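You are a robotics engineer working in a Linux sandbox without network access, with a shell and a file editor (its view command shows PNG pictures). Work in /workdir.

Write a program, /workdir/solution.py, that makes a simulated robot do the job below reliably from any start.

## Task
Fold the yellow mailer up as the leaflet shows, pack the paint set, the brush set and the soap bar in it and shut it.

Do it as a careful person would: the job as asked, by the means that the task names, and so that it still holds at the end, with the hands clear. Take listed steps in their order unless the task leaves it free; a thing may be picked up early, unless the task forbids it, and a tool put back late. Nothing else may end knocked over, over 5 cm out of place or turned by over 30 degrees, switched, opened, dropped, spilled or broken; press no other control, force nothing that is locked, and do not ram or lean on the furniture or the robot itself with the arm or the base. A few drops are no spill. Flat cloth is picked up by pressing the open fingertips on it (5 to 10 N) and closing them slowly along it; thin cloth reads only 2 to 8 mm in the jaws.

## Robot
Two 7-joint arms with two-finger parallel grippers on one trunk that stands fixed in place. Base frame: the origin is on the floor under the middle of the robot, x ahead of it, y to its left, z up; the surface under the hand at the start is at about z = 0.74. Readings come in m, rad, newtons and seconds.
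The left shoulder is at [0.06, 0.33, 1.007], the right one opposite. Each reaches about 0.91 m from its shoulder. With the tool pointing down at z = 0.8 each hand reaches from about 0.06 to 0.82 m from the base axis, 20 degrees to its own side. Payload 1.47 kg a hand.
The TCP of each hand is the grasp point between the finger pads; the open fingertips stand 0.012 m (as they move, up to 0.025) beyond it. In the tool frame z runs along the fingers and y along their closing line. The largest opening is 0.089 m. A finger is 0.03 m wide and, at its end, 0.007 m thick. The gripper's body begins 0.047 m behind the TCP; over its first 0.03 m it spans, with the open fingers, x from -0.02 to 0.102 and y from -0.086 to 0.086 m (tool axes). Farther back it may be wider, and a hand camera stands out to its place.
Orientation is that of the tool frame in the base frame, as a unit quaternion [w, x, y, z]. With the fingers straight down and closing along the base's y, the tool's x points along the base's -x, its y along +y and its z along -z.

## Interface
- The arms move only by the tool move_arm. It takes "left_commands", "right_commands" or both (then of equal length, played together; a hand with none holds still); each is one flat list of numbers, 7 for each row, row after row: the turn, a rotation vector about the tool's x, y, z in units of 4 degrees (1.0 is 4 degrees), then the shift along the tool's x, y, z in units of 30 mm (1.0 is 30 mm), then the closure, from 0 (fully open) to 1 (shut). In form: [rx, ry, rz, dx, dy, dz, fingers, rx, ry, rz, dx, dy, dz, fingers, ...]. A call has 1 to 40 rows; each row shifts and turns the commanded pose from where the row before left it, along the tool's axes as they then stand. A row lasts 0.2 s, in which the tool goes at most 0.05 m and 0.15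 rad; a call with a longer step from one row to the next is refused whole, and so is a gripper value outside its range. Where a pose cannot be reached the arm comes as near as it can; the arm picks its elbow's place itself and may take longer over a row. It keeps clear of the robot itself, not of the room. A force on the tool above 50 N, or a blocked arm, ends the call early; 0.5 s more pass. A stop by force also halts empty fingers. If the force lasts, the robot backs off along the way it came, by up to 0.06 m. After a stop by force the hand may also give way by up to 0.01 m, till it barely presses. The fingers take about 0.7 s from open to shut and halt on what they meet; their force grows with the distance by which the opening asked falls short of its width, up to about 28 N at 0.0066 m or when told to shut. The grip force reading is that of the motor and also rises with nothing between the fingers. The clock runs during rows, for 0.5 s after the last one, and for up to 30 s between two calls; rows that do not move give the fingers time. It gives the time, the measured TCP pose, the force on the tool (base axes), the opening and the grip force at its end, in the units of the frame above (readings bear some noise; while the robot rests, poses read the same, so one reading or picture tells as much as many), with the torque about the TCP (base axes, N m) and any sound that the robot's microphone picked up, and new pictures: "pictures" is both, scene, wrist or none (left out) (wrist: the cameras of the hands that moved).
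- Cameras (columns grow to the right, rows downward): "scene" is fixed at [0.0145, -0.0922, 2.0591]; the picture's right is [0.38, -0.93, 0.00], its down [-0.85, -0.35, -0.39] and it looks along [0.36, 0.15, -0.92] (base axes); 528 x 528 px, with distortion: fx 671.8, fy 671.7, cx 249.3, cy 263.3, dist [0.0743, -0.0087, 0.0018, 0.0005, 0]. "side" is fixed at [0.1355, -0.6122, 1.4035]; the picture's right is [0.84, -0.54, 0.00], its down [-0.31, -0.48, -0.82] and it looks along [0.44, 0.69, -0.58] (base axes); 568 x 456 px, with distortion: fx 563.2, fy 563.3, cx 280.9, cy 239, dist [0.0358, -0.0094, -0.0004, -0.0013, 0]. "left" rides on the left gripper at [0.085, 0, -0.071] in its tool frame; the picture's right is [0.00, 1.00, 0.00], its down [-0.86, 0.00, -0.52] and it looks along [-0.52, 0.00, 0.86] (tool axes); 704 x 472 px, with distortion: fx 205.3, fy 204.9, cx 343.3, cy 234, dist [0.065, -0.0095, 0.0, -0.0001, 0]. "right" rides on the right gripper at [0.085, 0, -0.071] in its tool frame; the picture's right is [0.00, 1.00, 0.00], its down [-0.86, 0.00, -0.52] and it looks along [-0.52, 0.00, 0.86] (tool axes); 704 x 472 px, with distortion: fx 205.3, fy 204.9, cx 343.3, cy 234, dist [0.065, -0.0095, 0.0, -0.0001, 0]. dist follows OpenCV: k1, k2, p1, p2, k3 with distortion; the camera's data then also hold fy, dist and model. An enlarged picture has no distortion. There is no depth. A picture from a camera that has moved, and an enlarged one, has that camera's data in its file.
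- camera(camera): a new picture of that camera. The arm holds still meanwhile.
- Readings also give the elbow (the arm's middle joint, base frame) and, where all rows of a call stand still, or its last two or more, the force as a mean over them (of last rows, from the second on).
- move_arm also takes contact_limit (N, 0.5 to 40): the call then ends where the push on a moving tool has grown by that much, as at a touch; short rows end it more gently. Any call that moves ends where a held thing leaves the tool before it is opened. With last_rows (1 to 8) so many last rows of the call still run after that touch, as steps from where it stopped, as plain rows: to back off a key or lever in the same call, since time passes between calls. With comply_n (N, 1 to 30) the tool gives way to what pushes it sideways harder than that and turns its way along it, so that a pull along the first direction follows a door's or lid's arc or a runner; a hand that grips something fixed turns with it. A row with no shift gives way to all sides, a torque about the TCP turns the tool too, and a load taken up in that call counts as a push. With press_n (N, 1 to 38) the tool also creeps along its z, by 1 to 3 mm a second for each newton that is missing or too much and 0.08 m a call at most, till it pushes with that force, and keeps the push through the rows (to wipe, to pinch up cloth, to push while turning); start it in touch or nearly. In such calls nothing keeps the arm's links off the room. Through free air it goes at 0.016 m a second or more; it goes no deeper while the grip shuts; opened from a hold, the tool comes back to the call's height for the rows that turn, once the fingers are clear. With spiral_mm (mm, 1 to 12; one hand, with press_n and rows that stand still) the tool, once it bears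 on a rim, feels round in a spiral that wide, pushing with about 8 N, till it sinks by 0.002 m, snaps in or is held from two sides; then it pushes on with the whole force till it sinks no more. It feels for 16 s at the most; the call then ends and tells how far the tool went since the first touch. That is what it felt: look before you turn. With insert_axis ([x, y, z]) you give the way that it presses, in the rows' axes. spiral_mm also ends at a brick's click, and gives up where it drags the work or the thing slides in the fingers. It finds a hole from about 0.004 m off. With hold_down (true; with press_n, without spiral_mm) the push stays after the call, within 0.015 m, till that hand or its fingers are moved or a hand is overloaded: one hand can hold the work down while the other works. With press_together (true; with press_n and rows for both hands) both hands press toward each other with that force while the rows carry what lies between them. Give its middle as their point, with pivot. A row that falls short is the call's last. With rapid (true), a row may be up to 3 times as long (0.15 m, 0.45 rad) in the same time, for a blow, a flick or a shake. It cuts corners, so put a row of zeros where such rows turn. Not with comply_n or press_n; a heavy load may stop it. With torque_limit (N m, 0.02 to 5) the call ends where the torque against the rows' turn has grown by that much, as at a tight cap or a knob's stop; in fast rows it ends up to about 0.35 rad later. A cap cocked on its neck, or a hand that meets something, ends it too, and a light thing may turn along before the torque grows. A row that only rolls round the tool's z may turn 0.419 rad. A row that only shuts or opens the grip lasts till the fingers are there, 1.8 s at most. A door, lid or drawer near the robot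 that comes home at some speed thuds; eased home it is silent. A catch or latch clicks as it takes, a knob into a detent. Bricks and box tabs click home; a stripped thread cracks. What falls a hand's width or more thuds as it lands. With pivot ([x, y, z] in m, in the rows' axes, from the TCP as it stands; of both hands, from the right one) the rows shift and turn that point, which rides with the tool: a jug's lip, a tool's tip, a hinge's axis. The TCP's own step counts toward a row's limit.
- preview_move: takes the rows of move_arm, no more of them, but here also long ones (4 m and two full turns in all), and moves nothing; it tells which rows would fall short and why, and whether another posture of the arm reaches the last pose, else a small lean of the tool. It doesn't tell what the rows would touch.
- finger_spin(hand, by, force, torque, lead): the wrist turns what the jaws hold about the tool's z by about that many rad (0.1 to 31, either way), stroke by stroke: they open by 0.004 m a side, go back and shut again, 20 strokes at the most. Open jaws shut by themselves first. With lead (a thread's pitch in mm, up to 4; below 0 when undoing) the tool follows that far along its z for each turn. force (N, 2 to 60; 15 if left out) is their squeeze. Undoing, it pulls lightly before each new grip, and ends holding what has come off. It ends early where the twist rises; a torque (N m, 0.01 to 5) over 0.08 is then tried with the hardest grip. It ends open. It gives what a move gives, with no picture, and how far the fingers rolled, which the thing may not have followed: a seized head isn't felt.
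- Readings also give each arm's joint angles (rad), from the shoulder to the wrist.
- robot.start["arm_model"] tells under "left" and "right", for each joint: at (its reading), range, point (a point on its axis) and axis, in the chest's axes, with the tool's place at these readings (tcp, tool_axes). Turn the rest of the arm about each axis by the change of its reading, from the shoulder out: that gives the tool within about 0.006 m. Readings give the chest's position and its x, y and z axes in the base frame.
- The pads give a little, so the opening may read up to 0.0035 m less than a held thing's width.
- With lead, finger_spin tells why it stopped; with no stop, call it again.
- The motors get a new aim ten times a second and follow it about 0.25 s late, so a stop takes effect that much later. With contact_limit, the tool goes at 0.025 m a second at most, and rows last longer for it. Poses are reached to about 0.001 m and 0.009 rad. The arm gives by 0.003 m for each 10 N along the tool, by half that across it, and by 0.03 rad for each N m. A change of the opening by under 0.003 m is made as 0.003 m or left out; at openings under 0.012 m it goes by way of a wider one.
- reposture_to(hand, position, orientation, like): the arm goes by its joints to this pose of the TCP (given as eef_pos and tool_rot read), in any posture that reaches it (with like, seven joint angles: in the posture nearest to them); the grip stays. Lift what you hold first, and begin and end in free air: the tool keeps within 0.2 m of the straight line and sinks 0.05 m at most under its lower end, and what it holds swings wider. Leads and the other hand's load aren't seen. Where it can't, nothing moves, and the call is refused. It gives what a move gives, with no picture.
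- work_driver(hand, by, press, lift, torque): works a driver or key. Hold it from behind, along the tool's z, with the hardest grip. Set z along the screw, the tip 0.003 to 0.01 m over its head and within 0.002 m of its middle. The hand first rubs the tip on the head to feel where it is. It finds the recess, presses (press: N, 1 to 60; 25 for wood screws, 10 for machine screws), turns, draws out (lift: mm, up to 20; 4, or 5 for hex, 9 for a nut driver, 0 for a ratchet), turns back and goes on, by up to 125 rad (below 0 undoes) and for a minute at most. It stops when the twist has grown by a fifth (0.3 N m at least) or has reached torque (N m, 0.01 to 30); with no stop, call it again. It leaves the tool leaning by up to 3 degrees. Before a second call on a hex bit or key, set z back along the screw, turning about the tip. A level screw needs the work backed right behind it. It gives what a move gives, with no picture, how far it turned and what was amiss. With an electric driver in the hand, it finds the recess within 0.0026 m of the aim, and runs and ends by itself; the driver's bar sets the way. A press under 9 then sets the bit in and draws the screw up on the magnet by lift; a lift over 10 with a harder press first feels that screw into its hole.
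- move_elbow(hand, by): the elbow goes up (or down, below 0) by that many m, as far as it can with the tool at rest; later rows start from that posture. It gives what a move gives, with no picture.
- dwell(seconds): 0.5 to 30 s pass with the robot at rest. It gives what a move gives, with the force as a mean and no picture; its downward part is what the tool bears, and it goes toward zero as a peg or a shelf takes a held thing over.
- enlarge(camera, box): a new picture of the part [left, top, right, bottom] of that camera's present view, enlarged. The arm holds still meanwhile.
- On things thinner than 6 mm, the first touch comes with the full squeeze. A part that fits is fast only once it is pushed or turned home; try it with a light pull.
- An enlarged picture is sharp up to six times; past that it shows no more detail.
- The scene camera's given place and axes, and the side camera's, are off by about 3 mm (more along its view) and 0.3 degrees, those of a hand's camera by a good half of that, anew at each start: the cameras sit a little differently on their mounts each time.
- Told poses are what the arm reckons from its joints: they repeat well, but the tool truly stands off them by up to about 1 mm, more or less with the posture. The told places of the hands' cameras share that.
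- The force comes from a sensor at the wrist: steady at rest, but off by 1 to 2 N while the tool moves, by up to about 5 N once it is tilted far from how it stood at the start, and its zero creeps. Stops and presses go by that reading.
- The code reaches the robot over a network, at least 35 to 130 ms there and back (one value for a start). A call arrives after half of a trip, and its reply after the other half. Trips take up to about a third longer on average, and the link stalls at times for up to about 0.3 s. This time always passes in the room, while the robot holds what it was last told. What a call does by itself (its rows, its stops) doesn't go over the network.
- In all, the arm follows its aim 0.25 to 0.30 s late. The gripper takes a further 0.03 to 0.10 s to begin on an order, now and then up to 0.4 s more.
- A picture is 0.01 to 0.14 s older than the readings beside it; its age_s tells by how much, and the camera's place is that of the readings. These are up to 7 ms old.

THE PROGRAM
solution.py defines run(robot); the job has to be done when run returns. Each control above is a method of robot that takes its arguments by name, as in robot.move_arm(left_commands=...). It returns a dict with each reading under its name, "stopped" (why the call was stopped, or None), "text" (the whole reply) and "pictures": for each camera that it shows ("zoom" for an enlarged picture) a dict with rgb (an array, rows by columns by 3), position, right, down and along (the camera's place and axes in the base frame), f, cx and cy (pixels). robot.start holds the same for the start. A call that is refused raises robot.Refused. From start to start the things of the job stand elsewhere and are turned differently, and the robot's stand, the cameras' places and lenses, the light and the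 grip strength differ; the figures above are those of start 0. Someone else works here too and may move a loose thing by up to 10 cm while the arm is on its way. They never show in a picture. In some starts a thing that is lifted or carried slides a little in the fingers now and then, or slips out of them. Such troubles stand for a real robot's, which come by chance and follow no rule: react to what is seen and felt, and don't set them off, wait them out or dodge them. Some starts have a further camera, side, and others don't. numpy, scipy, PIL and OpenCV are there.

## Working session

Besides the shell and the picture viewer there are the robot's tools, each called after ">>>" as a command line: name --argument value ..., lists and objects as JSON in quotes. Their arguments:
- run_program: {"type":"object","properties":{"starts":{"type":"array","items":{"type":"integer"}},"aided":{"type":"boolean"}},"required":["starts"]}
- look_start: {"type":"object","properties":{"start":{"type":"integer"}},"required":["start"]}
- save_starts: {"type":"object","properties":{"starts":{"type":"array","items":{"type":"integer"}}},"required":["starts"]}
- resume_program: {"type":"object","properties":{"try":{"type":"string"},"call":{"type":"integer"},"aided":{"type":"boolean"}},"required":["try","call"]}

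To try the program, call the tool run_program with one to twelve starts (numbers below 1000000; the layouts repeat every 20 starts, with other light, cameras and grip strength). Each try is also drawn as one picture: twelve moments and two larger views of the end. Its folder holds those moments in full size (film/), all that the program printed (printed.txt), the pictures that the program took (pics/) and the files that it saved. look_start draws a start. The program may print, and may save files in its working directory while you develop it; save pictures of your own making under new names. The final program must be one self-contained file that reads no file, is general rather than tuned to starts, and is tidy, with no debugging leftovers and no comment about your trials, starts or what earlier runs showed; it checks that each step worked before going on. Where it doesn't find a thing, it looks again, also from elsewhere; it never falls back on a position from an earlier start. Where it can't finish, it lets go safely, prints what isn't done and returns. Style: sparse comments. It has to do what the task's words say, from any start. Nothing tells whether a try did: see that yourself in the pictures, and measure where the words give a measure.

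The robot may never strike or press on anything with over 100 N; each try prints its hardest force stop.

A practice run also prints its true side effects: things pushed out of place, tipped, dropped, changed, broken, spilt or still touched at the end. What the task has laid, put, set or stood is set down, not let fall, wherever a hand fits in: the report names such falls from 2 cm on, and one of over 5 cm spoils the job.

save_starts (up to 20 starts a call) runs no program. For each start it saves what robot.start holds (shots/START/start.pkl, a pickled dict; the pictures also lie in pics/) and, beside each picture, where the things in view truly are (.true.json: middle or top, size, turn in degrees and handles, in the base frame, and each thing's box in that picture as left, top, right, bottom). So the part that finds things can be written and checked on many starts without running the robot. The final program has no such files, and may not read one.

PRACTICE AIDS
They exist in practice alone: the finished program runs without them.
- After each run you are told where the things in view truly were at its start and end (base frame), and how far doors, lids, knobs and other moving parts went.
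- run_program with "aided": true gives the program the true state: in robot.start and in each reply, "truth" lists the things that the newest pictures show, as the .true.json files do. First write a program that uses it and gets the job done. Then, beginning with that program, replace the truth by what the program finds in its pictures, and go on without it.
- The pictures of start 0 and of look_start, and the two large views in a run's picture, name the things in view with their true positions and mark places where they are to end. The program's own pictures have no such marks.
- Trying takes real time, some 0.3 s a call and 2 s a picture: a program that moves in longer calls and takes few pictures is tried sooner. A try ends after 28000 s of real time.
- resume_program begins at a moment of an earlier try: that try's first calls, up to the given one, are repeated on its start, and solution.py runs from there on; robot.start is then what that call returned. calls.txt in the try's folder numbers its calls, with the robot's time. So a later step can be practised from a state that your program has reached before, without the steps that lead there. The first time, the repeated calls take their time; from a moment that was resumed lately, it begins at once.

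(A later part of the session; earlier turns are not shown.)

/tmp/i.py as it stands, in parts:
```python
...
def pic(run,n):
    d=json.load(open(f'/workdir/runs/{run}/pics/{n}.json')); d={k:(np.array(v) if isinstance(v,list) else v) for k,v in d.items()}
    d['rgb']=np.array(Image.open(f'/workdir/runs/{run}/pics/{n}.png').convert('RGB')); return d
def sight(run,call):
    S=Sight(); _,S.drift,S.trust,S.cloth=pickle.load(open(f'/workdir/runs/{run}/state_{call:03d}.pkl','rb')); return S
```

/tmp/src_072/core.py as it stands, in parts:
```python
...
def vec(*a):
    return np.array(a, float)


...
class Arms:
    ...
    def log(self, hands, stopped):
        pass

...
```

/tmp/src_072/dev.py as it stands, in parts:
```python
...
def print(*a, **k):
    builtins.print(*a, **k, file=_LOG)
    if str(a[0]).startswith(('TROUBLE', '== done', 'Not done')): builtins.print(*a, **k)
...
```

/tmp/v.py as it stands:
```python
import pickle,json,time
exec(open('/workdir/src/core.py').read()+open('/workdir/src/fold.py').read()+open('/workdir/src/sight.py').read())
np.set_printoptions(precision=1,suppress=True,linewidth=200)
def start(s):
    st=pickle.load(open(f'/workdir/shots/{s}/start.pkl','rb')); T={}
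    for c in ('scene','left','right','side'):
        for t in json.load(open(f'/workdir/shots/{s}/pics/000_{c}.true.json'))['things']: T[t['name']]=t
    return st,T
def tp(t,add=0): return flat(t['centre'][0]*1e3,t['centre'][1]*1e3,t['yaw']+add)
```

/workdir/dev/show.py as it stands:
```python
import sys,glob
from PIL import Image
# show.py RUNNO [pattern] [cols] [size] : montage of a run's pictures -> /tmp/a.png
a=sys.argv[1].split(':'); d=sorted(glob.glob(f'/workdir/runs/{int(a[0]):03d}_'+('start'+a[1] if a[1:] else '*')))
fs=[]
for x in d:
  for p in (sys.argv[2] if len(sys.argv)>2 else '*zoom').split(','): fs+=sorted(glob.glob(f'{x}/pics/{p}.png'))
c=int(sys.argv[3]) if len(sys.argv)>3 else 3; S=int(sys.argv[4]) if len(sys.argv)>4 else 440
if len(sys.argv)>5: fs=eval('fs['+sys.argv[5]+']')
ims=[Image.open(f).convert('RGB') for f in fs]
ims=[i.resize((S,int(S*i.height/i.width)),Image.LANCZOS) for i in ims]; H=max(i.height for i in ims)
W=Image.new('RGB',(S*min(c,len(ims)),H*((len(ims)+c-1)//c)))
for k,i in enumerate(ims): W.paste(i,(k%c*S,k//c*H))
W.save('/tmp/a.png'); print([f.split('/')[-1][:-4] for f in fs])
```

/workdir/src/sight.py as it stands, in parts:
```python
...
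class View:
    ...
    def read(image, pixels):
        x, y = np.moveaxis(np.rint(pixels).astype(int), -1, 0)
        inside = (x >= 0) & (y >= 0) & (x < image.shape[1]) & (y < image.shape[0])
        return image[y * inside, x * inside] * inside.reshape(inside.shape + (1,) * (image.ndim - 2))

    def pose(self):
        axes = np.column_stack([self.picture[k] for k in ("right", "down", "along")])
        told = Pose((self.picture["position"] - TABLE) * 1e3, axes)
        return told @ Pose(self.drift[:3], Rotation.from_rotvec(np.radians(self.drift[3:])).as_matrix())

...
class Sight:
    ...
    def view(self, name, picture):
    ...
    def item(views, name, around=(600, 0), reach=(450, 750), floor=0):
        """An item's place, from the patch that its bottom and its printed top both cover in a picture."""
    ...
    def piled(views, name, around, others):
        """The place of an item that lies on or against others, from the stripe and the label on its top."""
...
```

```bash
cd /workdir; sed -n 331,700p src/job.py; cat src/main.py src/dev.py
```

```text
        if self.inside(self.aimed[hand]):
            place = Pose(place.p, turn(Z, start.heading + wrap(place.heading - start.heading, 180)))
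        R = (place @ grip).R
        if not self.inside(self.aimed[hand]):
            self.move(hand, Pose([start.p[0], side * max(start.p[1] * side, 290), 42], start.R))
            self.carry(hand, name, self.box @ Pose([-20, 280 * side, 45], aim(-Z, side * Y)))
            self.hover(hand, Pose([-20, 215 * side, 45], R), 45)
            grip = self.grip_seen(hand, name, grip)
            over = (place @ grip).moved(Z * (75 - place.p[2]))
            self.move(hand, [over.moved(vec(-20 - u, 190 * side - v, 0)), over.moved(vec(-6, 12 * side, 0)), (place @ grip).moved(Z * 25)], speed=170)
        self.set_down(hand, name, self.box @ place @ grip)
        del self.items[name]
        self.packed[name] = place
        if name == "soap bar":
            # Pushed aside, it leaves room for the fingers that bring the paint set.
            self.move(hand, [Pose([u, 22, 36], R, 0), Pose([u, 22, 10], R), Pose([u, -28, 10], R), Pose([u, -20, 10], R)], speed=40)
            self.packed[name] = place.moved(-Y * 38)
        self.move(hand, Pose([-30, 0, 150], R))
        self.park(hand)
        self.look()
        self.check_items()
        need(name not in self.items, f"the {name} lies outside the mailer")

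    def grip_seen(self, hand, name, grip):
        """The grip, corrected by how far the item has slid along the jaws."""
        held = self.pose(hand) @ grip.inverse()
        seen = self.sight.item([view for view in self.views if view.name == hand], name, held.p[:2], (120, 120), held.p[2])
        slid = (held.inverse() @ seen.p)[0] if seen else 0
        self.note(f"slid {seen and held.inverse() @ seen.p} true {TR.get(name) and held.inverse() @ (vec(*TR[name]['centre']) * 1e3 - Z * 740)}")
        return grip.moved(-X * slid * (abs(slid) > 6))


class Folder(Packer):
    def at_brink(self, slack=0):
        off = self.box.p - self.brink.p
        return abs(off[0]) < 4 + slack and abs(off[1]) < 15 + slack and abs(self.box.heading) < 3 + slack / 2

    def drag(self):
        """Slides and turns the blank toward the table's edge under the fingertips of both hands."""
        before, askew = self.box, wrap(self.box.heading, 90)
        twist = np.clip(-before.heading, -55 - askew, 55 - askew)
        goal = between(before, self.brink, -twist / before.heading if twist else 1)
        first = spots = drag_spots(round(before.heading / 90))
        touch = lambda places, z: {hand: [drag_touch(place @ spots[hand]).moved(Z * z) for place in places] for hand in SIDE}
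        for hand, poses in touch([before], 40).items():
            self.travel(hand, poses[0])
        self.look()
        if apart(before, self.box) > 15 or self.in_the_way(True):
            return
        self.go(**touch([self.box], 6), speed=80)
        self.go(**touch([self.box], -4.5), speed=25, rest=1)
        for _ in range(5):
            way = apart(self.box, goal)
            self.go(**touch([between(self.box, goal, t) for t in steps(0, 1 + 2 / (way + 5), 40 / (way + 1))], -4.5), speed=80, rest=1)
            self.note("dragged", *SIDE)
            self.box = goal
            self.look()
            spots = {hand: self.box.inverse() @ self.aimed[hand].p for hand in SIDE}
            near = self.at_brink() if apart(goal, self.brink) < 1 else apart(self.box, goal) < 30
            if near or max(np.linalg.norm((spots[hand] - first[hand])[:2]) for hand in SIDE) > 35:
                break
        self.go(**{hand: self.aimed[hand].moved(Z * 60) for hand in SIDE}, speed=120)

    def bring_to_edge(self):
        """Brings the blank's front wall over the table's edge; the left hand ends up holding the blank down."""
        for _ in range(10):
            self.clear(True)
            if not self.at_brink():
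                self.drag()
                for hand in SIDE:
                    self.park(hand)
                if not self.at_brink():
                    continue
            self.hover("left", blank_hold().moved(Z * 40))
            self.move("left", blank_hold().moved(Z * 6), speed=80)
            self.move("left", blank_hold().moved(-Z * 3.5), speed=25, rest=1)
            self.press("left", 18, 2)
            self.look()
            if self.at_brink(4):
                return
            self.leave("left", 40)
        raise Trouble("the mailer can't be brought to the table's edge")

    def scoop_front(self):
        self.bring_to_edge()
        self.approach("right", scoop(0, -9), 40, 200, 80)
        self.move("right", scoop(0, 2), speed=25)
        self.move("right", [scoop(a, 2 if a <= 30 else 1) for a in steps(0, 65, 5)], speed=40)
        self.note("scooped", *SIDE)
        self.move("right", [front_grip(65, -42, gap=8), front_grip(65, -42)], speed=30, rest=2)
        self.leave("left", 40)
        self.pinch("right", front_grip(65, -42), "front wall")
        self.park("left")

    def raise_front(self):
        angle = max(65, self.folds["front"])
        if angle > 65:
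            self.take_front("right", angle, self.box, 0)
        else:
            self.scoop_front()
        self.box = (self.midway if self.midway.p[0] < 450 else self.brink).moved(Z * 1.5)
        self.move("right", front_grip(angle, -42), speed=80)
        self.move("right", [front_grip(a, -42) for a in steps(angle, 136, 7)], speed=80)
        self.dwell(25)
        self.move("right", [front_grip(a, -42) for a in steps(136, 80, 7)], speed=80)
        self.expect({"front": 80}, 3)
        self.look()

    def raise_back(self):
        if "right" not in self.holding:
            if self.folds["back"] > 68:
                return
            self.take_front("right", 80, self.midway, 0)
        grip = self.box.inverse() @ self.aimed["right"]
        carry = lambda a: self.box @ hung(a) @ about(FRONT, Y, -0.3 * a) @ grip
        self.go(right=[carry(a) for a in steps(0, 36, 4)], speed=120)
        self.approach("left", hung(36) @ back_grip(0, 50), 90, speed=80)
        self.pinch("left", hung(36) @ back_grip(0), "back wall")
        down = steps(36, 0, 3)
        self.go(right=[carry(a) for a in down], left=[self.box @ hung(a) @ back_grip(78 * (1 - a / 36)) for a in down], speed=100)
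        self.leave("right", 60, 30)
        self.travel("right", self.box @ Pose([-60, -300, 200], aim(-Z, -Y)), 200)
        self.park("right")
        self.move("left", [pitched((a - 78) * 0.2) @ back_grip(a) for a in steps(78, 136, 6)], speed=100)
        self.dwell(25)
        self.move("left", [pitched(max(0, a - 90) * 0.25) @ back_grip(a) for a in steps(136, 88, 6)], speed=100)
        self.leave("left", 100, 40)
        self.park("left")
        self.expect({"front": 80, "back": 78})
        self.look()
        need(self.folds["back"] > 68, "the back wall doesn't stay up")

    def take_front(self, hand, angle, place, lean=12):
        """Takes the mailer by its front wall and slides it to a place."""
        side = SIDE[hand]
        grip = front_grip(angle, 42 * side, lean=lean, gap=40, side=side)
        self.hover(hand, grip.back(60))
        self.move(hand, grip, speed=120)
        self.pinch(hand, grip, "front wall")
        self.box = place
        self.move(hand, grip.opened(0), speed=80)

    def fold_ears(self, hand):
        side, holder = SIDE[hand], OTHER[hand]
        self.clear()
        self.take_front(holder, 84, self.bench)
        for end, most in ((1, 157), (-1, 150)):
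            self.approach(hand, ear_push(side, end, -20).moved(X * end * 7), 60, HIGH if end > 0 else 100, 100)
            self.move(hand, [ear_push(side, end, a) for a in steps(-20, most, 12)], speed=70, rest=10)
            eased = ear_push(side, end, most - 30)
            self.move(hand, [eased, eased.back(70)], speed=100)
        self.park(hand)
        self.leave(holder, 60, 30)
        self.park(holder)
        self.expect({hand + " front ear": 83, hand + " back ear": 83, "front": 80, "back": 73}, 10)
        self.look()
        need(min(self.folds[f"{hand} {end} ear"] for end in ("front", "back")) > 68, f"the {hand} ears don't stay in")

    def crease_side(self, far):
        """Rolls the mailer onto a side flap, so that the flap stays off the table afterwards."""
        hand, side = OTHER[far], SIDE[far]
        self.take_front(hand, np.clip(self.folds["front"], 84, 88), self.bench)
        grip = self.box.inverse() @ self.aimed[hand]
        rolls = [about(vec(0, 93 * side, 0), -side * X, a).moved(-side * Y * a * 1.7) @ grip for a in np.linspace(0, 60, 9)]
        self.move(hand, rolls[1:], speed=120, rest=5)
        self.move(hand, rolls[-2:1:-1], speed=120)
        self.move(hand, grip, speed=25, options={"contact_limit": 12})
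        self.leave(hand, 60, 30)
        self.expect({far + " outer": 27})

    def roll(self, hand, path):
        need(not self.move(hand, path, speed=40, options={"contact_limit": 11}), f"the {hand} inner wall is stuck")

    def press_ears(self, hand):
        """Pressing on the far ears holds the mailer and pulls the front and back walls upright."""
        self.travel(hand, self.box @ ear_press(SIDE[hand], 0).moved(Z * 5), 90)
        self.move(hand, [ear_press(SIDE[hand], t) for t in np.linspace(0, 1, 6)], speed=15)
        self.press(hand, 14)
        need(self.force(hand)[2] > 5, f"the {hand} ears aren't held down")

    def lock_tabs(self, hand):
        """Swings the inner wall's tabs over their slots; rocking the eased jaws works them in."""
        side = SIDE[hand]
        self.roll(hand, [side_roll(side, 155), side_pinch(side, 33, -5)])
        self.note("low", hand, OTHER[hand])
        self.move(hand, [side_pinch(side, *s) for s in ((29, -4), (25, -2), (21, -1), (17, 0), (13, 0), (8, 0), (0, 0))], rest=3)
        self.note("pinched", hand, OTHER[hand])
        rocking = [side_jaws(side, (-7, height), lean, 14) for height, lean in ((8, -6), (8, -6), (5, -11), (5, -11), (5, -11), (3, -3))]
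        for _ in range(3 if self.gap(hand) < 14 else 0):
            caught = self.clicks
            self.move(hand, rocking, spin=4, rest=1)
            self.note("swept", hand, OTHER[hand])
            if caught:
                break

    def roll_side(self, hand):
        side, holder = SIDE[hand], OTHER[hand]
        rolled = self.folds[hand + " top"] + self.folds[hand + " inner"] > 70
        bare_ears = self.folds[holder + " inner"] < 45
        self.clear()
        if self.folds[hand + " outer"] < 15:
            self.crease_side(hand)
        self.hover(holder, floor_hold(-side).back(80), 100)
        if rolled and bare_ears:
            self.press_ears(holder)
        else:
            self.move(holder, floor_hold(-side).back(10), speed=80)
            self.move(holder, floor_hold(-side), speed=25)
            self.press(holder, 18)
        first = side_raise(side, 10).moved(side * Y * 30)
        if rolled:
            first = side_roll(side, 60).opened(OPEN).moved(side * Y * 60 * cos(self.folds[hand + " outer"]))
        self.go(**{hand: self.aimed[hand].opened(first.gap)})
        self.reposture(hand, self.box @ first.moved(Z * 150 + side * Y * 30), [-1.6, 1.3, 1.2, 2.45, -0.7, 0.7, -2.9])
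        self.move(hand, first.moved(Z * 25))
        self.move(hand, [first] + [side_raise(side, a) for a in np.arange(10, 91, 10) if not rolled], speed=70)
        self.move(hand, [side_roll(side, a) for a in steps(50 if rolled else 0, 85, 10)], speed=40)
        if bare_ears and not rolled:
            self.press_ears(holder)
        self.note("held", hand, holder)
        self.roll(hand, [side_roll(side, a) for a in steps(85, 145, 10)])
        self.clicks, holding = 0, self.aimed[holder]
        # Where the tabs don't catch, the mailer is set free to centre itself in the jaws.
        for lift in (0, 20, 0, 20, 0):
            self.go(**{holder: holding.moved(Z * lift)}, speed=20)
            self.lock_tabs(hand)
            if self.clicks:
                break
        self.move(hand, side_pinch(side, 32, 0, 12).moved(side * Y * 8), speed=30)
        self.leave(hand, 70)
        self.leave(holder, 70)
        if not self.clicks:
            self.check_side(hand)
        self.move(hand, [Pose([-4, 89 * side, z], DOWN, 0) for z in (82, 80, 78, 76, 66)], speed=30)
        self.press(hand, 27)
        self.note("seated", hand)
        need(self.clicks or self.pose(hand).p[2] < 66.4, f"the {hand} wall's tabs aren't in their slots")
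        self.leave(hand, 50)
        self.park(holder)
        self.park(hand)
        self.check_side(hand)

    def check_side(self, hand):
        self.expect({name: angle for name, angle in self.folds.items() if "ear" in name}, 5)
        self.look([side_locked(hand), side_sprung(hand)])
        need(self.folds[hand + " outer"] > 80, f"the {hand} wall has sprung open")

    def fold_wings(self):
        lid = self.folds["lid"]
        grips = {hand: wing_grip(side, self.folds[hand + " wing"], lid, 50) for hand, side in SIDE.items()}
        self.travel("right", self.box @ grips["right"].back(70))
        self.hover("left", grips["left"].back(70))
        self.move("right", grips["right"].back(70))
        self.go(**{hand: self.box @ grip for hand, grip in grips.items()}, speed=70)
        self.go(**{hand: self.aimed[hand].opened(0) for hand in SIDE}, rest=4)
        need(all(1.5 < self.gap(hand) < 5 for hand in SIDE), "the lid's wings aren't in the hands")
        states = lambda wing: [(wing + (94 - wing) * t, lid) for t in steps(0, 1, 0.085)] + [(94, a) for a in steps(lid, 57, 5)]
        self.go(**{hand: [self.box @ wing_grip(side, *s) for s in states(self.folds[hand + " wing"])] for hand, side in SIDE.items()}, speed=80)
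        self.dwell(20)
        self.go(**{hand: self.aimed[hand].opened(16) for hand in SIDE}, rest=1)
        self.go(**{hand: self.aimed[hand].back(50) for hand in SIDE}, speed=80)
        for hand in SIDE:
            self.park(hand)
        self.expect({"lid": 32, "left wing": 86, "right wing": 86})
        self.look()
        need(min(self.folds[hand + " wing"] for hand in SIDE) > 75, "the lid's wings aren't in the mailer")

    def shut_lid(self):
        self.hover("right", rim_hold(-1).back(30))
        self.move("right", rim_hold(-1), speed=25)
        self.press("right", 16)
        lid = self.folds["lid"]
        self.approach("left", tuck_grip(lid, 0, 70), 70, speed=100)
        self.pinch("left", tuck_grip(lid, 0), "tuck flap")
        self.move("left", [tuck_grip(lid + (45 - lid) * a / 87, a) for a in steps(0, 87, 8)], speed=80)
        self.dwell(12)
        self.move("left", [tuck_grip(lid + (45 - lid) * (a - 52) / 35, a) for a in steps(87, 52, 8)], speed=80)
        self.leave("left", 60, 30)
        self.travel("left", self.box @ tuck_reach(15))
        self.move("left", [tuck_reach(a) for a in steps(15, 55, 8)], speed=60)
        self.move("left", [tuck_jaws(55, a) for a in steps(55, 113, 8)], speed=40)
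        self.note("tuck", "left")
        self.move("left", [tuck_jaws(a, 113) for a in steps(55, 68, 3)], speed=30)
        self.move("left", [lid_push(a) for a in np.linspace(68, 93, 6)], speed=30, rest=1)
        self.note("shut", "left")
        self.dwell(20)
        for hand in SIDE:
            self.leave(hand, 40)
            self.park(hand)
        self.expect({"lid": 90, "tuck": 89, "left wing": 89, "right wing": 89}, 8)
        self.look([{}, {"lid": 60, "tuck": 60}, {"lid": 80, "tuck": 60}])
        need(self.folds["lid"] > 86, "the lid doesn't stay shut")


def plan():
    """The steps: what each one does, its method and arguments, and the folds that a mishap in it may leave."""
    yield "find the mailer and the things to pack", "survey", (), []
    yield "raise the front wall", "raise_front", (), [{"front": a} for a in (0, 45, 80)]
    yield "raise the back wall", "raise_back", (), [{"back": a} for a in (0, 40, 78)]
    for hand in ("left", "right"):
        ears = [{hand + " back ear": back, hand + " front ear": front} for back, front in ((0, 0), (45, 0), (83, 0), (83, 45), (83, 83))]
        yield f"fold the {hand} ears in", "fold_ears", (hand,), ears
    for hand in ("right", "left"):
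        walls = [side_wall(hand, *angles) for angles in ((0, 0, 0), (27, 0, 0), (50, 20, 20))]
        yield f"roll the {hand} wall over and lock it", "roll_side", (hand,), walls + [side_sprung(hand), side_locked(hand)]
    for name in ITEMS:
        yield f"pack the {name}", "pack", (name,), []
    wings = [{"lid": lid, "left wing": wing, "right wing": wing} for lid, wing in ((0, 0), (0, 45), (30, 50), (32, 86))]
    yield "fold the lid's wings in", "fold_wings", (), wings
    yield "tuck the lid in", "shut_lid", (), [{"lid": lid, "tuck": tuck} for lid, tuck in ((32, 0), (32, 55), (60, 60), (90, 89))]


def run(robot):
    folder = Folder(robot)
    todo = list(plan())
    while todo and folder.attempt(*todo[0][1:]):
        todo.pop(0)
    print("Not done: " + "; ".join(step[0] for step in todo) if todo else "The mailer is packed and shut.")


import pickle, time, builtins
_LOG = open('log.txt', 'w', buffering=1)
def print(*a, **k):
    builtins.print(*a, **k, file=_LOG)
    if str(a[0]).startswith(('TROUBLE', '== done', 'Not done')): builtins.print(*a, **k)
np.set_printoptions(precision=1, suppress=True, linewidth=200)
JOINTS = [False]; HI = np.array([3.054, 2.06, 3.054, 3.16, 3.054, 3.1, 3.054]); LO = -np.array([3.054, 2.02, 3.054, 0.05, 3.054, 1.66, 3.054])
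VERB = [False]; NC = [0]; TR = {}; NOW = {}; BASE = [0]
def _log(s, hands, stopped):
    for h in hands:
        m = s.pose(h); a = s.aimed[h]; e = m.tcp() - a.tcp(); ea = np.degrees(Rotation.from_matrix(a.R.T @ m.R).magnitude())
        for l in s.last['text'].split('\n'):
            if l.startswith(h + ' hand') and 'stopped' not in l: print(f' #{NC[0]}', l[:190], np.array(s.last[h + '_joint angles']))
        q = np.array(s.last[h + '_joint angles']); near = (np.minimum(q - LO, HI - q) < 0.2).any()
        if near or JOINTS[0]: print(f' #{NC[0]} {h[0]} q', np.array2string(q, precision=2))
        if VERB[0] or stopped and 'as much as' not in stopped or np.linalg.norm(e) > 12 and s.force(h)[2] < 25 or ea > 4:
            print(f" #{NC[0]} t{s.last['clock']:.0f} {h[0]} {m.p} e{e} a{ea:.1f} F{s.force(h)} g{s.gap(h):.1f} {(stopped or '')[:110]}")
Arms.log = _log
_call = Arms.call
def _c(s, name, **kw):
    r = _call(s, name, **kw); NC[0] += 1; _take(r)
    if name == 'reposture_to' and (JOINTS[0] or kw['like'] == REST): print(f' #{NC[0]} reposture', kw['hand'], np.array(r[kw['hand'] + '_joint angles']))
    for l in r.get('text', '').split('\n'):
        if re.search('sound|click|thud|crack|heard', l): print(f' #{NC[0]} SOUND', l[:150])
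    return r
def _take(r):
    for t in r.get('truth') or []:
        n = t['name'].replace('yellow mailer ', ''); TR[n] = t
        if 'now' in t: NOW[n] = t['now']
Arms.call = _c
def _name(n): return n.replace(' wall', '').replace('lid wing', 'wing').replace(' flap', '')
def _sh(n): return ''.join(w[0] for w in n.split()) if ' ' in n else n
def _truth():
    if 'yellow mailer' not in TR: return None
    m = TR['yellow mailer']; return flat(m['centre'][0] * 1e3, m['centre'][1] * 1e3, m['yaw'] + 90)
def _angles(folds=None):
    return ' '.join(f"{_sh(_name(n))}:{a:.0f}" + (f"/{folds.get(_name(n), 0):.0f}" if folds and abs(folds.get(_name(n), 0) - a) > 3 else '') for n, a in sorted(NOW.items()) if (abs(a) > 2 and abs(a - 90) > 2.5) or folds and abs(folds.get(_name(n), 0) - a) > 3)
_look = Worker.look
def _l(s, *a, **k):
    NOW.clear(); TR.pop('yellow mailer', None); before = (s.box, dict(s.folds), dict(s.loose), s.sight.drift.copy(), s.sight.trust.copy())
    try: return _look(s, *a, **k)
    finally:
        t = _truth(); b = s.box or flat(0, 0, 0)
        pickle.dump(dict(pictures={v.name: v.picture for v in s.views}, box=before[0] and (before[0].p, before[0].heading), folds=before[1], loose=before[2], drift=before[3], trust=before[4], cloth=s.sight.cloth,
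                         truth=t and (t.p, t.heading), now={_name(n): a for n, a in NOW.items()}), open(f'look_{NC[0]:03d}.pkl', 'wb'))
        print(f'  look #{NC[0]} {s.sight.share:.2f} {vec(*b.p[:2], b.heading)}', *([] if t is None else ['err', vec(*(b.p - t.p)[:2], wrap(b.heading - t.heading)), 'tilt %d' % TR['yellow mailer']['tilt'] if TR['yellow mailer']['tilt'] else '', _angles(s.folds)]))
Worker.look = _l
PEEK = [False]
def _tab(hand):
    N = {_name(n): a for n, a in NOW.items()}
    if not all(f'{hand} {p}' in N for p in ('outer', 'top', 'inner')): return ''
    a = np.cumsum([N[f'{hand} {p}'] for p in ('outer', 'top', 'inner')]); L = vec(63, 7, 63.8)
    return f'TAB v{93 + L @ cos(a):.1f} z{1.3 + L @ sin(a):.1f}'
def _note(s, tag, *hands):
    more = []
    if PEEK[0] is True or PEEK[0] and tag in PEEK[0]:
        NOW.clear(); s.call('camera', camera='scene')
        for h in hands: s.call('camera', camera=h)
        t = _truth(); more = [t and vec(*t.p[:2], t.heading), ' '.join(f"{_sh(_name(n))}:{a:.1f}" for n, a in sorted(NOW.items()) if abs(a) > 2), _tab(hands[0]) if hands else '']; keep(s)
    print('  ', tag, f'#{NC[0]}', *[f"{h[0]} {(s.box.inverse() @ s.pose(h)).p} g{s.gap(h):.1f} F{s.force(h)}" for h in hands], *more)
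Arms.note = _note
def _pack(v):
    if isinstance(v, Pose): return ('Pose', v.p, v.R, v.gap)
    return {k: _pack(x) for k, x in v.items()} if isinstance(v, dict) else v
def _unpack(v):
    if isinstance(v, tuple) and len(v) == 4 and isinstance(v[0], str): return Pose(*v[1:])
    return {k: _unpack(x) for k, x in v.items()} if isinstance(v, dict) else v
def keep(A):
    d = {k: _pack(v) for k, v in vars(A).items() if k not in ('robot', 'last', 'sight', 'views')}
    pickle.dump((d, A.sight.drift, A.sight.trust, A.sight.cloth), open(f'state_{NC[0]:03d}.pkl', 'wb'))
def restore(A, run, call, fix=lambda A: vars(A).setdefault("packed", {})):
    import glob
    d, A.sight.drift, A.sight.trust, A.sight.cloth = pickle.load(open(glob.glob(f'/workdir/runs/{run}*/state_{call:03d}.pkl')[0], 'rb'))
    vars(A).update({k: _unpack(v) for k, v in d.items()}); NC[0] = call; fix(A)
def stages(A, first=0, last=99):
    for i, s in list(enumerate(plan()))[first:last + 1]:
        keep(A); print(f'== {i} {s[1:3]} #{NC[0]} t{A.last["clock"]:.0f}', time.strftime('%M:%S'))
        if not A.attempt(*s[1:]): return print('Not done', s[0], NC[0])
    keep(A); print('== done', NC[0], 'mishaps', MISHAPS)
MISHAPS = []
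_let = Worker.let_go
def _lg(s):
    import sys
    e = sys.exc_info()[1]; MISHAPS.append(f'#{NC[0]} {str(e)[:50]}'); print('  MISHAP', f'#{NC[0]}', *[f'{h[0]} {s.pose(h).p} g{s.gap(h):.1f} F{s.force(h)} {np.array(s.last[h + "_joint angles"])}' for h in SIDE])
    NOW.clear(); s.shoot(); print('   truly', _angles(), *[f"{n} {vec(*TR[n]['centre']) * 1e3 - Z * 740}" for n in ITEMS if n in TR]); keep(s)
    _let(s)
Worker.let_go = _lg
def preview(A, hand, poses):
    t = [A.aimed[hand]] + poses
    r = A.robot.preview_move(**{hand + '_commands': [x for a, b in zip(t, t[1:]) for x in A.row(a, b)]})
    return r['text'] if isinstance(r, dict) else str(r)
def run(robot):
    A = Folder(robot)
    try: trial(A)
    except (Trouble, robot.Refused) as e:
        print('TROUBLE', f'#{NC[0]}', e, *[np.array(A.last[h + '_joint angles']) for h in SIDE]); NOW.clear(); A.shoot(); print(_angles())
```

```bash
cd /workdir; ls runs | tail -15; grep -n -A14 "== 8\|== 9" runs/072_start45/log.txt | head -70; sed -n 355,402p runs/072_start45/calls.txt | cut -c1-160; cat /tmp/i.py; cat /tmp/t9.py
```

```text
069_start29
070_start29
071_start29
072_start40
072_start43
072_start44
072_start45
072_start46
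072_start47
072_start50
072_start51
072_start53
072_start54
072_start55
072_start58
76:== 8 ('pack', ('paint set',)) #338 t641 54:36
77-   via 1231 [520. 485.   0.] from [521.7 504.5  42. ] to [497.8 278.6  45. ] #345
78-  look #351 0.96 [520.2  -1.3   0.5] err [-0.8 -1.3 -0.5]  li:86/90 lt:93/90 ri:86/90
79-   slid [ -0.8   0.1 -36.9] true [ 0.9  0.1 11.1] #352
80-   down paint set #355 l [ 1.7 19.7 10.7] g52.0 F[ 0.1  0.3 -1.3]
81- #360 reposture left [ 0.1 -0.3 -0.5  2.3  0.4  1.4  1.1]
82-  look #363 0.95 [520.7  -1.    0.9] err [-0.3 -1.  -0.1]  li:86/90 lt:93/90 ri:86/90 rt:93
83:== 9 ('pack', ('brush set',)) #363 t691 55:31
84-pack: the brush set couldn't be picked up
85-  MISHAP #399 l [399.9 369.6 265.4] g88.4 F[ 0.7  1.1 -0.5] [ 0.1 -0.3 -0.5  2.3  0.4  1.4  1.1] r [ 399.7 -370.4  264.7] g88.8 F[-0.8 -0.8 -0.4] [ 0.1 -0.3 -0.5  2.3  0.4  1.4  1.1]
86-   truly li:86 lt:93 ri:86 rt:93 soap bar [515. -56.  12.] paint set [521.  18.  12.] brush set [ 522. -410.    8.]
87-  look #407 0.94 [520.8  -0.    0.9] err [-0.2 -0.  -0.1]  li:86/90 lt:93/90 ri:86/90 rt:93
88-   via 0 [ 505.  -280.3    0. ] from [ 518.6 -410.    42. ] to [ 505.  -280.3   45. ] #414
89-  look #419 0.84 [520.8  -0.7   1.1] err [-0.2 -0.7  0.1]  li:86/90 ri:86/90 rt:93
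90-   slid [  0.5  -1.4 -35.8] true [ 5.6 -0.1 10.2] #420
91-   down brush set #423 r [-13.1  -2.1  26.6] g30.0 F[-0.2 -0.7 -0.1]
92- #428 reposture right [ 0.1 -0.3 -0.5  2.3  0.4  1.4  1.1]
93-  look #431 0.93 [520.6  -0.4   0.9] err [-0.4 -0.4 -0.1]  li:86/90 lt:93/90 ri:86/90 rt:93
94-== 10 ('fold_wings', ()) #431 t797 57:38
95-  look #436 0.84 [520.3  -0.1   1. ] err [-0.7 -0.1 -0. ]  lt:93/90 ri:86/90 rt:93
96- #441 l q [ 1.37  0.24 -0.53  2.54 -2.08  0.87  2.91]
97- #441 r q [ 1.43  0.25 -0.62  2.55 -2.15  0.83  2.94]
355 677.1 s move_arm
356 678.1 s move_arm
357 679.2 s move_arm
358 680.4 s move_arm
359 689.0 s move_arm
360 690.7 s reposture_to
361 690.8 s camera
362 691.0 s camera
363 691.1 s camera
364 698.3 s move_arm
365 698.4 s camera
366 704.0 s move_arm
367 704.1 s camera
368 704.2 s camera
369 704.4 s camera
370 709.1 s move_arm
371 709.2 s camera
372 714.9 s move_arm
373 715.0 s camera
374 715.2 s camera
375 715.3 s camera
376 719.9 s move_arm
377 720.0 s camera
378 725.7 s move_arm
379 725.8 s camera
380 726.0 s camera
381 726.1 s camera
382 730.8 s move_arm
383 730.9 s camera
384 736.8 s move_arm
385 736.9 s camera
386 737.1 s camera
387 737.3 s camera
388 742.0 s move_arm
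389 742.1 s camera
390 748.1 s move_arm
391 748.2 s camera
392 748.3 s camera
393 748.5 s camera
394 753.4 s move_arm
395 753.5 s camera
396 759.3 s move_arm
397 759.4 s camera
398 759.5 s camera
399 759.7 s camera
400 760.4 s camera
401 760.5 s camera
402 760.7 s camera
exec(open('/tmp/v.py').read())
from PIL import Image
def pic(run,n):
    d=json.load(open(f'/workdir/runs/{run}/pics/{n}.json')); d={k:(np.array(v) if isinstance(v,list) else v) for k,v in d.items()}
    d['rgb']=np.array(Image.open(f'/workdir/runs/{run}/pics/{n}.png').convert('RGB')); return d
def sight(run,call):
    S=Sight(); _,S.drift,S.trust,S.cloth=pickle.load(open(f'/workdir/runs/{run}/state_{call:03d}.pkl','rb')); return S
exec(open('/tmp/i.py').read())
import glob
def go(run,call,names,truth,soap=-45):
    S=sight(run,call); box=flat(522,0,0)
    vs=[S.view(n.split('_')[1],pic(run,n)) for n in names]; o=[]
    for name in ITEMS:
        r=S.piled(vs,name,box.p+Z*CARD,{'soap bar':box@flat(-8,soap,180).moved(Z*CARD)} if name!='soap bar' else {})
        o.append(f"{name[:5]} {Sight.top:.2f} {r and (r.p,round(r.heading))}")
    print(names,truth,*o)
for n in (['449_left'],['457_left'],['451_scene'],['451_scene','452_left','453_right'],['456_scene'],['462_left'],['470_left']): go('070_start29',346,n,'soap 517,-60 paint 516,43',-58)
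for n in (['395_scene'],['422_left'],['430_left'],['433_scene']): go('059_start29',338,n,'soap 518,-40 paint 527,12')
print('looks')
for f in sorted(glob.glob('runs/059_start[23][2378]/look_*.pkl')):
    d=pickle.load(open(f,'rb'))
    if d['folds']['left inner']<45 or d['folds']['lid']>10 or int(f[-7:-4])%3: continue
    S=Sight(); S.drift,S.cloth=d['drift'],d['cloth']; vs=[S.view(n,p) for n,p in d['pictures'].items()]; box=flat(*d['box'][0][:2],d['box'][1]); o=[]
    for name in ITEMS:
        r=S.piled(vs,name,box.p+Z*CARD,{'paint set':box@slot('paint set','left')} if name=='brush set' else {})
        o.append(f"{name[:5]} {Sight.top:.2f} {r and ((box.inverse()@r).p,round(r.heading))}")
    print(f[5:],*o)
```

```bash
cd /workdir; cat /tmp/v.py; ls runs/072_start45/pics | sed -n 1,400p | grep -E '^(36[3-9]|37[0-2]|40[5-9]|41[0-2]).*png'; python3 dev/show.py 072:45 '365_right,367_scene,371_right,409_right' 2 700
```

```text
import pickle,json,time
exec(open('/workdir/src/core.py').read()+open('/workdir/src/fold.py').read()+open('/workdir/src/sight.py').read())
np.set_printoptions(precision=1,suppress=True,linewidth=200)
def start(s):
    st=pickle.load(open(f'/workdir/shots/{s}/start.pkl','rb')); T={}
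    for c in ('scene','left','right','side'):
        for t in json.load(open(f'/workdir/shots/{s}/pics/000_{c}.true.json'))['things']: T[t['name']]=t
    return st,T
def tp(t,add=0): return flat(t['centre'][0]*1e3,t['centre'][1]*1e3,t['yaw']+add)
369_scene.png
370_left.png
371_right.png
406_scene.png
407_left.png
408_right.png
410_right.png
412_scene.png
['371_right']
```

```bash
cd /workdir; ls runs/072_start45/pics | grep png | sed -n 60,130p | tr '\n' ' '; ls runs/072_start45 | tr '\n' ' '
```

```text
238_right.png 239_left.png 241_scene.png 242_right.png 243_left.png 245_scene.png 246_right.png 247_left.png 250_scene.png 251_right.png 252_left.png 254_scene.png 255_right.png 256_left.png 258_scene.png 259_right.png 260_left.png 262_scene.png 263_right.png 264_left.png 266_scene.png 267_right.png 268_left.png 281_scene.png 282_left.png 283_right.png 285_scene.png 286_left.png 287_right.png 298_scene.png 299_left.png 300_right.png 311_scene.png 312_left.png 313_right.png 317_scene.png 318_left.png 319_right.png 321_scene.png 322_left.png 323_right.png 325_scene.png 326_left.png 327_right.png 329_scene.png 330_left.png 331_right.png 345_scene.png 346_left.png 347_right.png 349_left.png 357_scene.png 358_left.png 359_right.png 369_scene.png 370_left.png 371_right.png 373_left.png 382_scene.png 383_left.png 384_right.png 394_scene.png 395_left.png 396_right.png 398_right.png 400_scene.png 401_left.png 402_right.png 404_right.png 406_scene.png 407_left.png calls.txt film film.png log.txt look_005.pkl look_048.pkl look_054.pkl look_058.pkl look_065.pkl look_075.pkl look_091.pkl look_111.pkl look_115.pkl look_134.pkl look_138.pkl look_157.pkl look_161.pkl look_174.pkl look_250.pkl look_254.pkl look_267.pkl look_314.pkl look_326.pkl look_338.pkl look_351.pkl look_363.pkl look_407.pkl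 look_419.pkl look_431.pkl look_436.pkl look_451.pkl look_455.pkl look_480.pkl pics printed.txt solution.py state_000.pkl state_005.pkl state_091.pkl state_111.pkl state_134.pkl state_157.pkl state_193.pkl state_199.pkl state_203.pkl state_207.pkl state_211.pkl state_215.pkl state_220.pkl state_224.pkl state_228.pkl state_232.pkl state_236.pkl state_250.pkl state_280.pkl state_286.pkl state_290.pkl state_294.pkl state_298.pkl state_314.pkl state_338.pkl state_363.pkl state_402.pkl state_431.pkl state_451.pkl state_480.pkl 
```

```bash
cd /workdir; cat > /tmp/t10.py <<'E'
exec(open('/tmp/i.py').read())
run='072_start45'
S=sight(run,363)
v=S.view('right',pic(run,'398_right'))
print(v.pose().p)
r=S.item([v],'brush set',(522,-410),(200,200)); print(r and (r.p,r.heading))
vs=[S.view(n.split('_')[1],pic(run,n)) for n in ('400_scene','401_left','402_right')]
for w in vs:
    r=S.item([w],'brush set'); print(w.name, r and (r.p,r.heading))
Image.fromarray(np.vstack([v.picture['rgb'], np.dstack([v.things[0][0]*255, v.label*255, v.marks['brush set']*255]).astype(np.uint8)])).save('/tmp/a.png')
E
python3 /tmp/t10.py
```

```text
[ 604.3 -414.1  170.9]
None
scene (array([ 520.5, -413.2,    0. ]), np.float64(180.0))
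left None
right None
```

View /tmp/a.png

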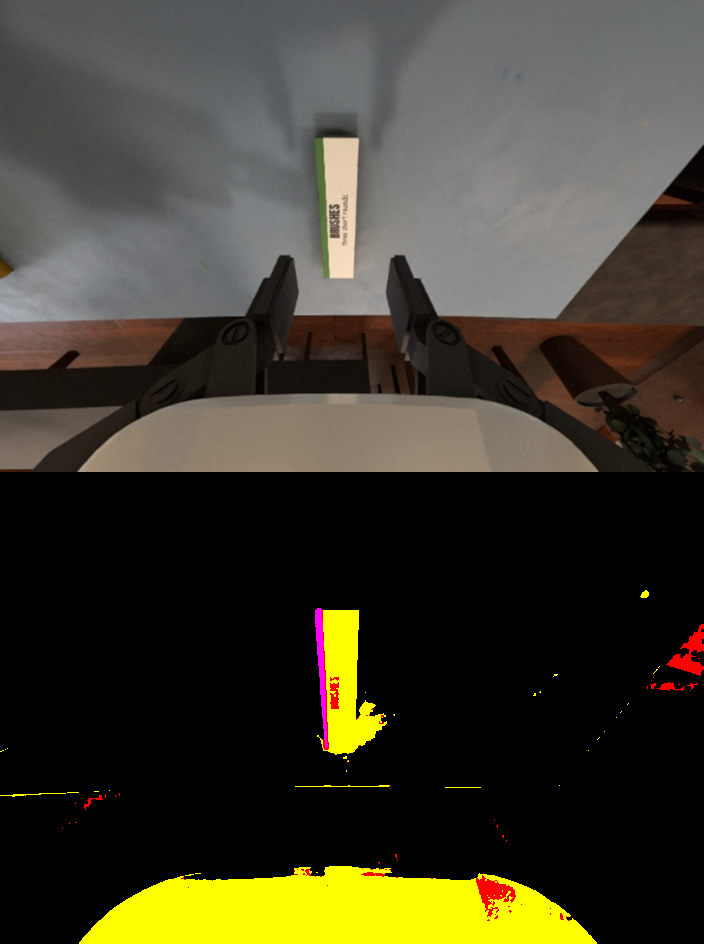

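```bash
cd /workdir; cat >> /tmp/t10.py <<'E'
r,g,b=np.log(v.rgb/S.cloth['right']).transpose(2,0,1); L=(r+g+b)/3
for n,(y,x) in dict(label=(170,345),label2=(265,342),leak=(255,368),leak2=(270,362)).items(): print(n,'light %.2f r-b %.2f g-b %.2f'%(L[y,x],(r-b)[y,x],(g-b)[y,x]))
r=S.piled([v],'brush set',vec(520,-413,0),{}); print(r and (r.p,r.heading))
E
python3 /tmp/t10.py; ls /tmp/t*.py; ls runs | wc -l; du -sh runs
```

```text
[ 604.3 -414.1  170.9]
None
scene (array([ 520.5, -413.2,    0. ]), np.float64(180.0))
left None
right None
label light 0.56 r-b 0.34 g-b 0.18
label2 light 0.63 r-b 0.33 g-b 0.18
leak light 0.22 r-b 0.17 g-b 0.08
leak2 light 0.28 r-b 0.16 g-b 0.08
(array([ 523., -410.,    0.]), np.float64(0.0))
/tmp/t.py
/tmp/t10.py
/tmp/t2.py
/tmp/t3.py
/tmp/t4.py
/tmp/t5.py
/tmp/t6.py
/tmp/t7.py
/tmp/t8.py
/tmp/t9.py
120
8.2G	runs
```

```bash
cd /workdir; for f in t6 t7 t8; do echo "## $f"; cat /tmp/$f.py; done | cut -c1-220; ls shots | tr '\n' ' '; nproc
```

```text
## t6
exec(open('/tmp/i.py').read())
S=sight('057_start5',16)
out=[]
for n,c,z in (('042_scene',(610,290),18),('037_scene',(610,290),18)):
    v=S.view(n[4:],pic('057_start5',n)); P=grid(c,(90,90),0.5)+Z*z; px=v.project(P).astype(np.float32)
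    im=cv2.remap(v.picture['rgb'],px[...,0],px[...,1],cv2.INTER_CUBIC)
    m=np.zeros_like(im)+40; m[v.read(v.table,px)]=(90,90,90); m[v.read(v.label,px)]=255
    for k,col in zip(ITEMS,((255,0,150),(0,60,255),(0,200,0))): m[v.read(v.marks[k],px)]=col
    out.append(np.vstack([im,m]))
Image.fromarray(np.hstack(out)).save('/tmp/a.png')
## t7
import sys,glob
src=open('/tmp/v.py').read().replace("open('/workdir/src/sight.py').read()","open('/workdir/src/sight.py').read().replace('best = misfit, place','best = misfit, place; SH[0]=share(marked[name])[i]')")
SH=[0]; exec(src); exec(open('/tmp/i.py').read().split('\n',1)[1])
run=sys.argv[1]
st=sorted(glob.glob(f'/workdir/runs/{run}/state_*.pkl')); S=sight(run,int(st[len(st)//2][-7:-4]))
fs=sorted(glob.glob(f'/workdir/runs/{run}/pics/*.png')); R={}
nums={f.split('/')[-1][:-4] for f in fs}
for f in fs:
    n=f.split('/')[-1][:-4]; k,c=n.split('_'); k=int(k)
    if c=='side': continue
    solo=c in SIDE and f'{k-1:03d}_scene' not in nums and f'{k-2:03d}_scene' not in nums and k>0
    if not solo and not (c=='scene' and k%4==0): continue
    v=S.view(c,pic(run,n))
    for name in ITEMS:
        if S.item([v],name,(550,0),(300,620)): R.setdefault((name[:2],c=='scene'),[]).append(SH[0])
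print(run,*[f'{k[0]}{"S" if k[1] else "H"} n{len(v)} {min(v):.2f}/{np.median(v):.2f}' for k,v in sorted(R.items())])
## t8
exec(open('/tmp/v.py').read()); exec(open('/workdir/src/job.py').read())
from PIL import Image
import glob
def _unpack(v):
    if isinstance(v, tuple) and len(v) == 4 and isinstance(v[0], str): return Pose(*v[1:])
    return {k: _unpack(x) for k, x in v.items()} if isinstance(v, dict) else v
ims=[]
for run in sorted(glob.glob('/workdir/runs/057_*')+glob.glob('/workdir/runs/052_*')):
    f=sorted(glob.glob(run+'/state_*.pkl'))[1]
    d=pickle.load(open(f,'rb'))[0]
    A=Folder.__new__(Folder); vars(A).update({k:_unpack(v) for k,v in d.items()}); A.sight=Sight(); A.bare=A.bare>0; A.note=lambda *a:None
    im=np.dstack([A.bare*60]*3).astype(np.uint8); im[A.work_area(True)]+=np.uint8([40,40,0])
    for n,c in zip(ITEMS,((255,0,150),(0,90,255),(0,200,0))): im[A.footprint(n,0)]=c
    im=cv2.resize(im,None,fx=2,fy=2,interpolation=0)
    px=lambda p:tuple(np.rint((p-A.ground[0,0])[1::-1]/2.5).astype(int).tolist())
    def take(name):
        hand,place,grip,lean=A.item_grip(name); A.aimed[hand]=(place@lean@grip).moved(Z*30); A.col=dict(zip(ITEMS,((255,120,200),(100,190,255),(100,255,100))))[name]; return hand,grip
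    def travel(hand,goal,h):
        cv2.line(im,px(A.aimed[hand].p),px(goal.p),A.col,1); A.aimed[hand]=goal
    A.take=take; A.travel=travel; A.set_down=lambda *a:None; A.park=lambda *a:None; A.check_items=lambda:None
    A.clear(True)
    for n,c in zip(ITEMS,((255,0,150),(0,90,255),(0,200,0))): cv2.polylines(im,[np.array([px(A.items[n]@(vec(*ITEMS[n])/2*k)) for k in [(1,1,0),(1,-1,0),(-1,-1,0),(-1,1,0)]])],True,c,1)
    for n in list(ITEMS):
        h,_=take(n); A.carry(h,n,Pose([500,280*SIDE[h],45])); del A.items[n]
    im=np.ascontiguousarray(im[30:310,40:560][::-1,::-1]); cv2.putText(im,run[-11:],(5,15),0,0.5,(255,255,255)); ims.append(im)
while len(ims)%3: ims.append(ims[0]*0)
Image.fromarray(np.vstack([np.hstack(ims[i:i+3]) for i in range(0,len(ims),3)])).save('/tmp/a.png')
0 1 10 11 12 13 14 15 16 17 18 19 2 3 4 5 6 7 8 9 2
```

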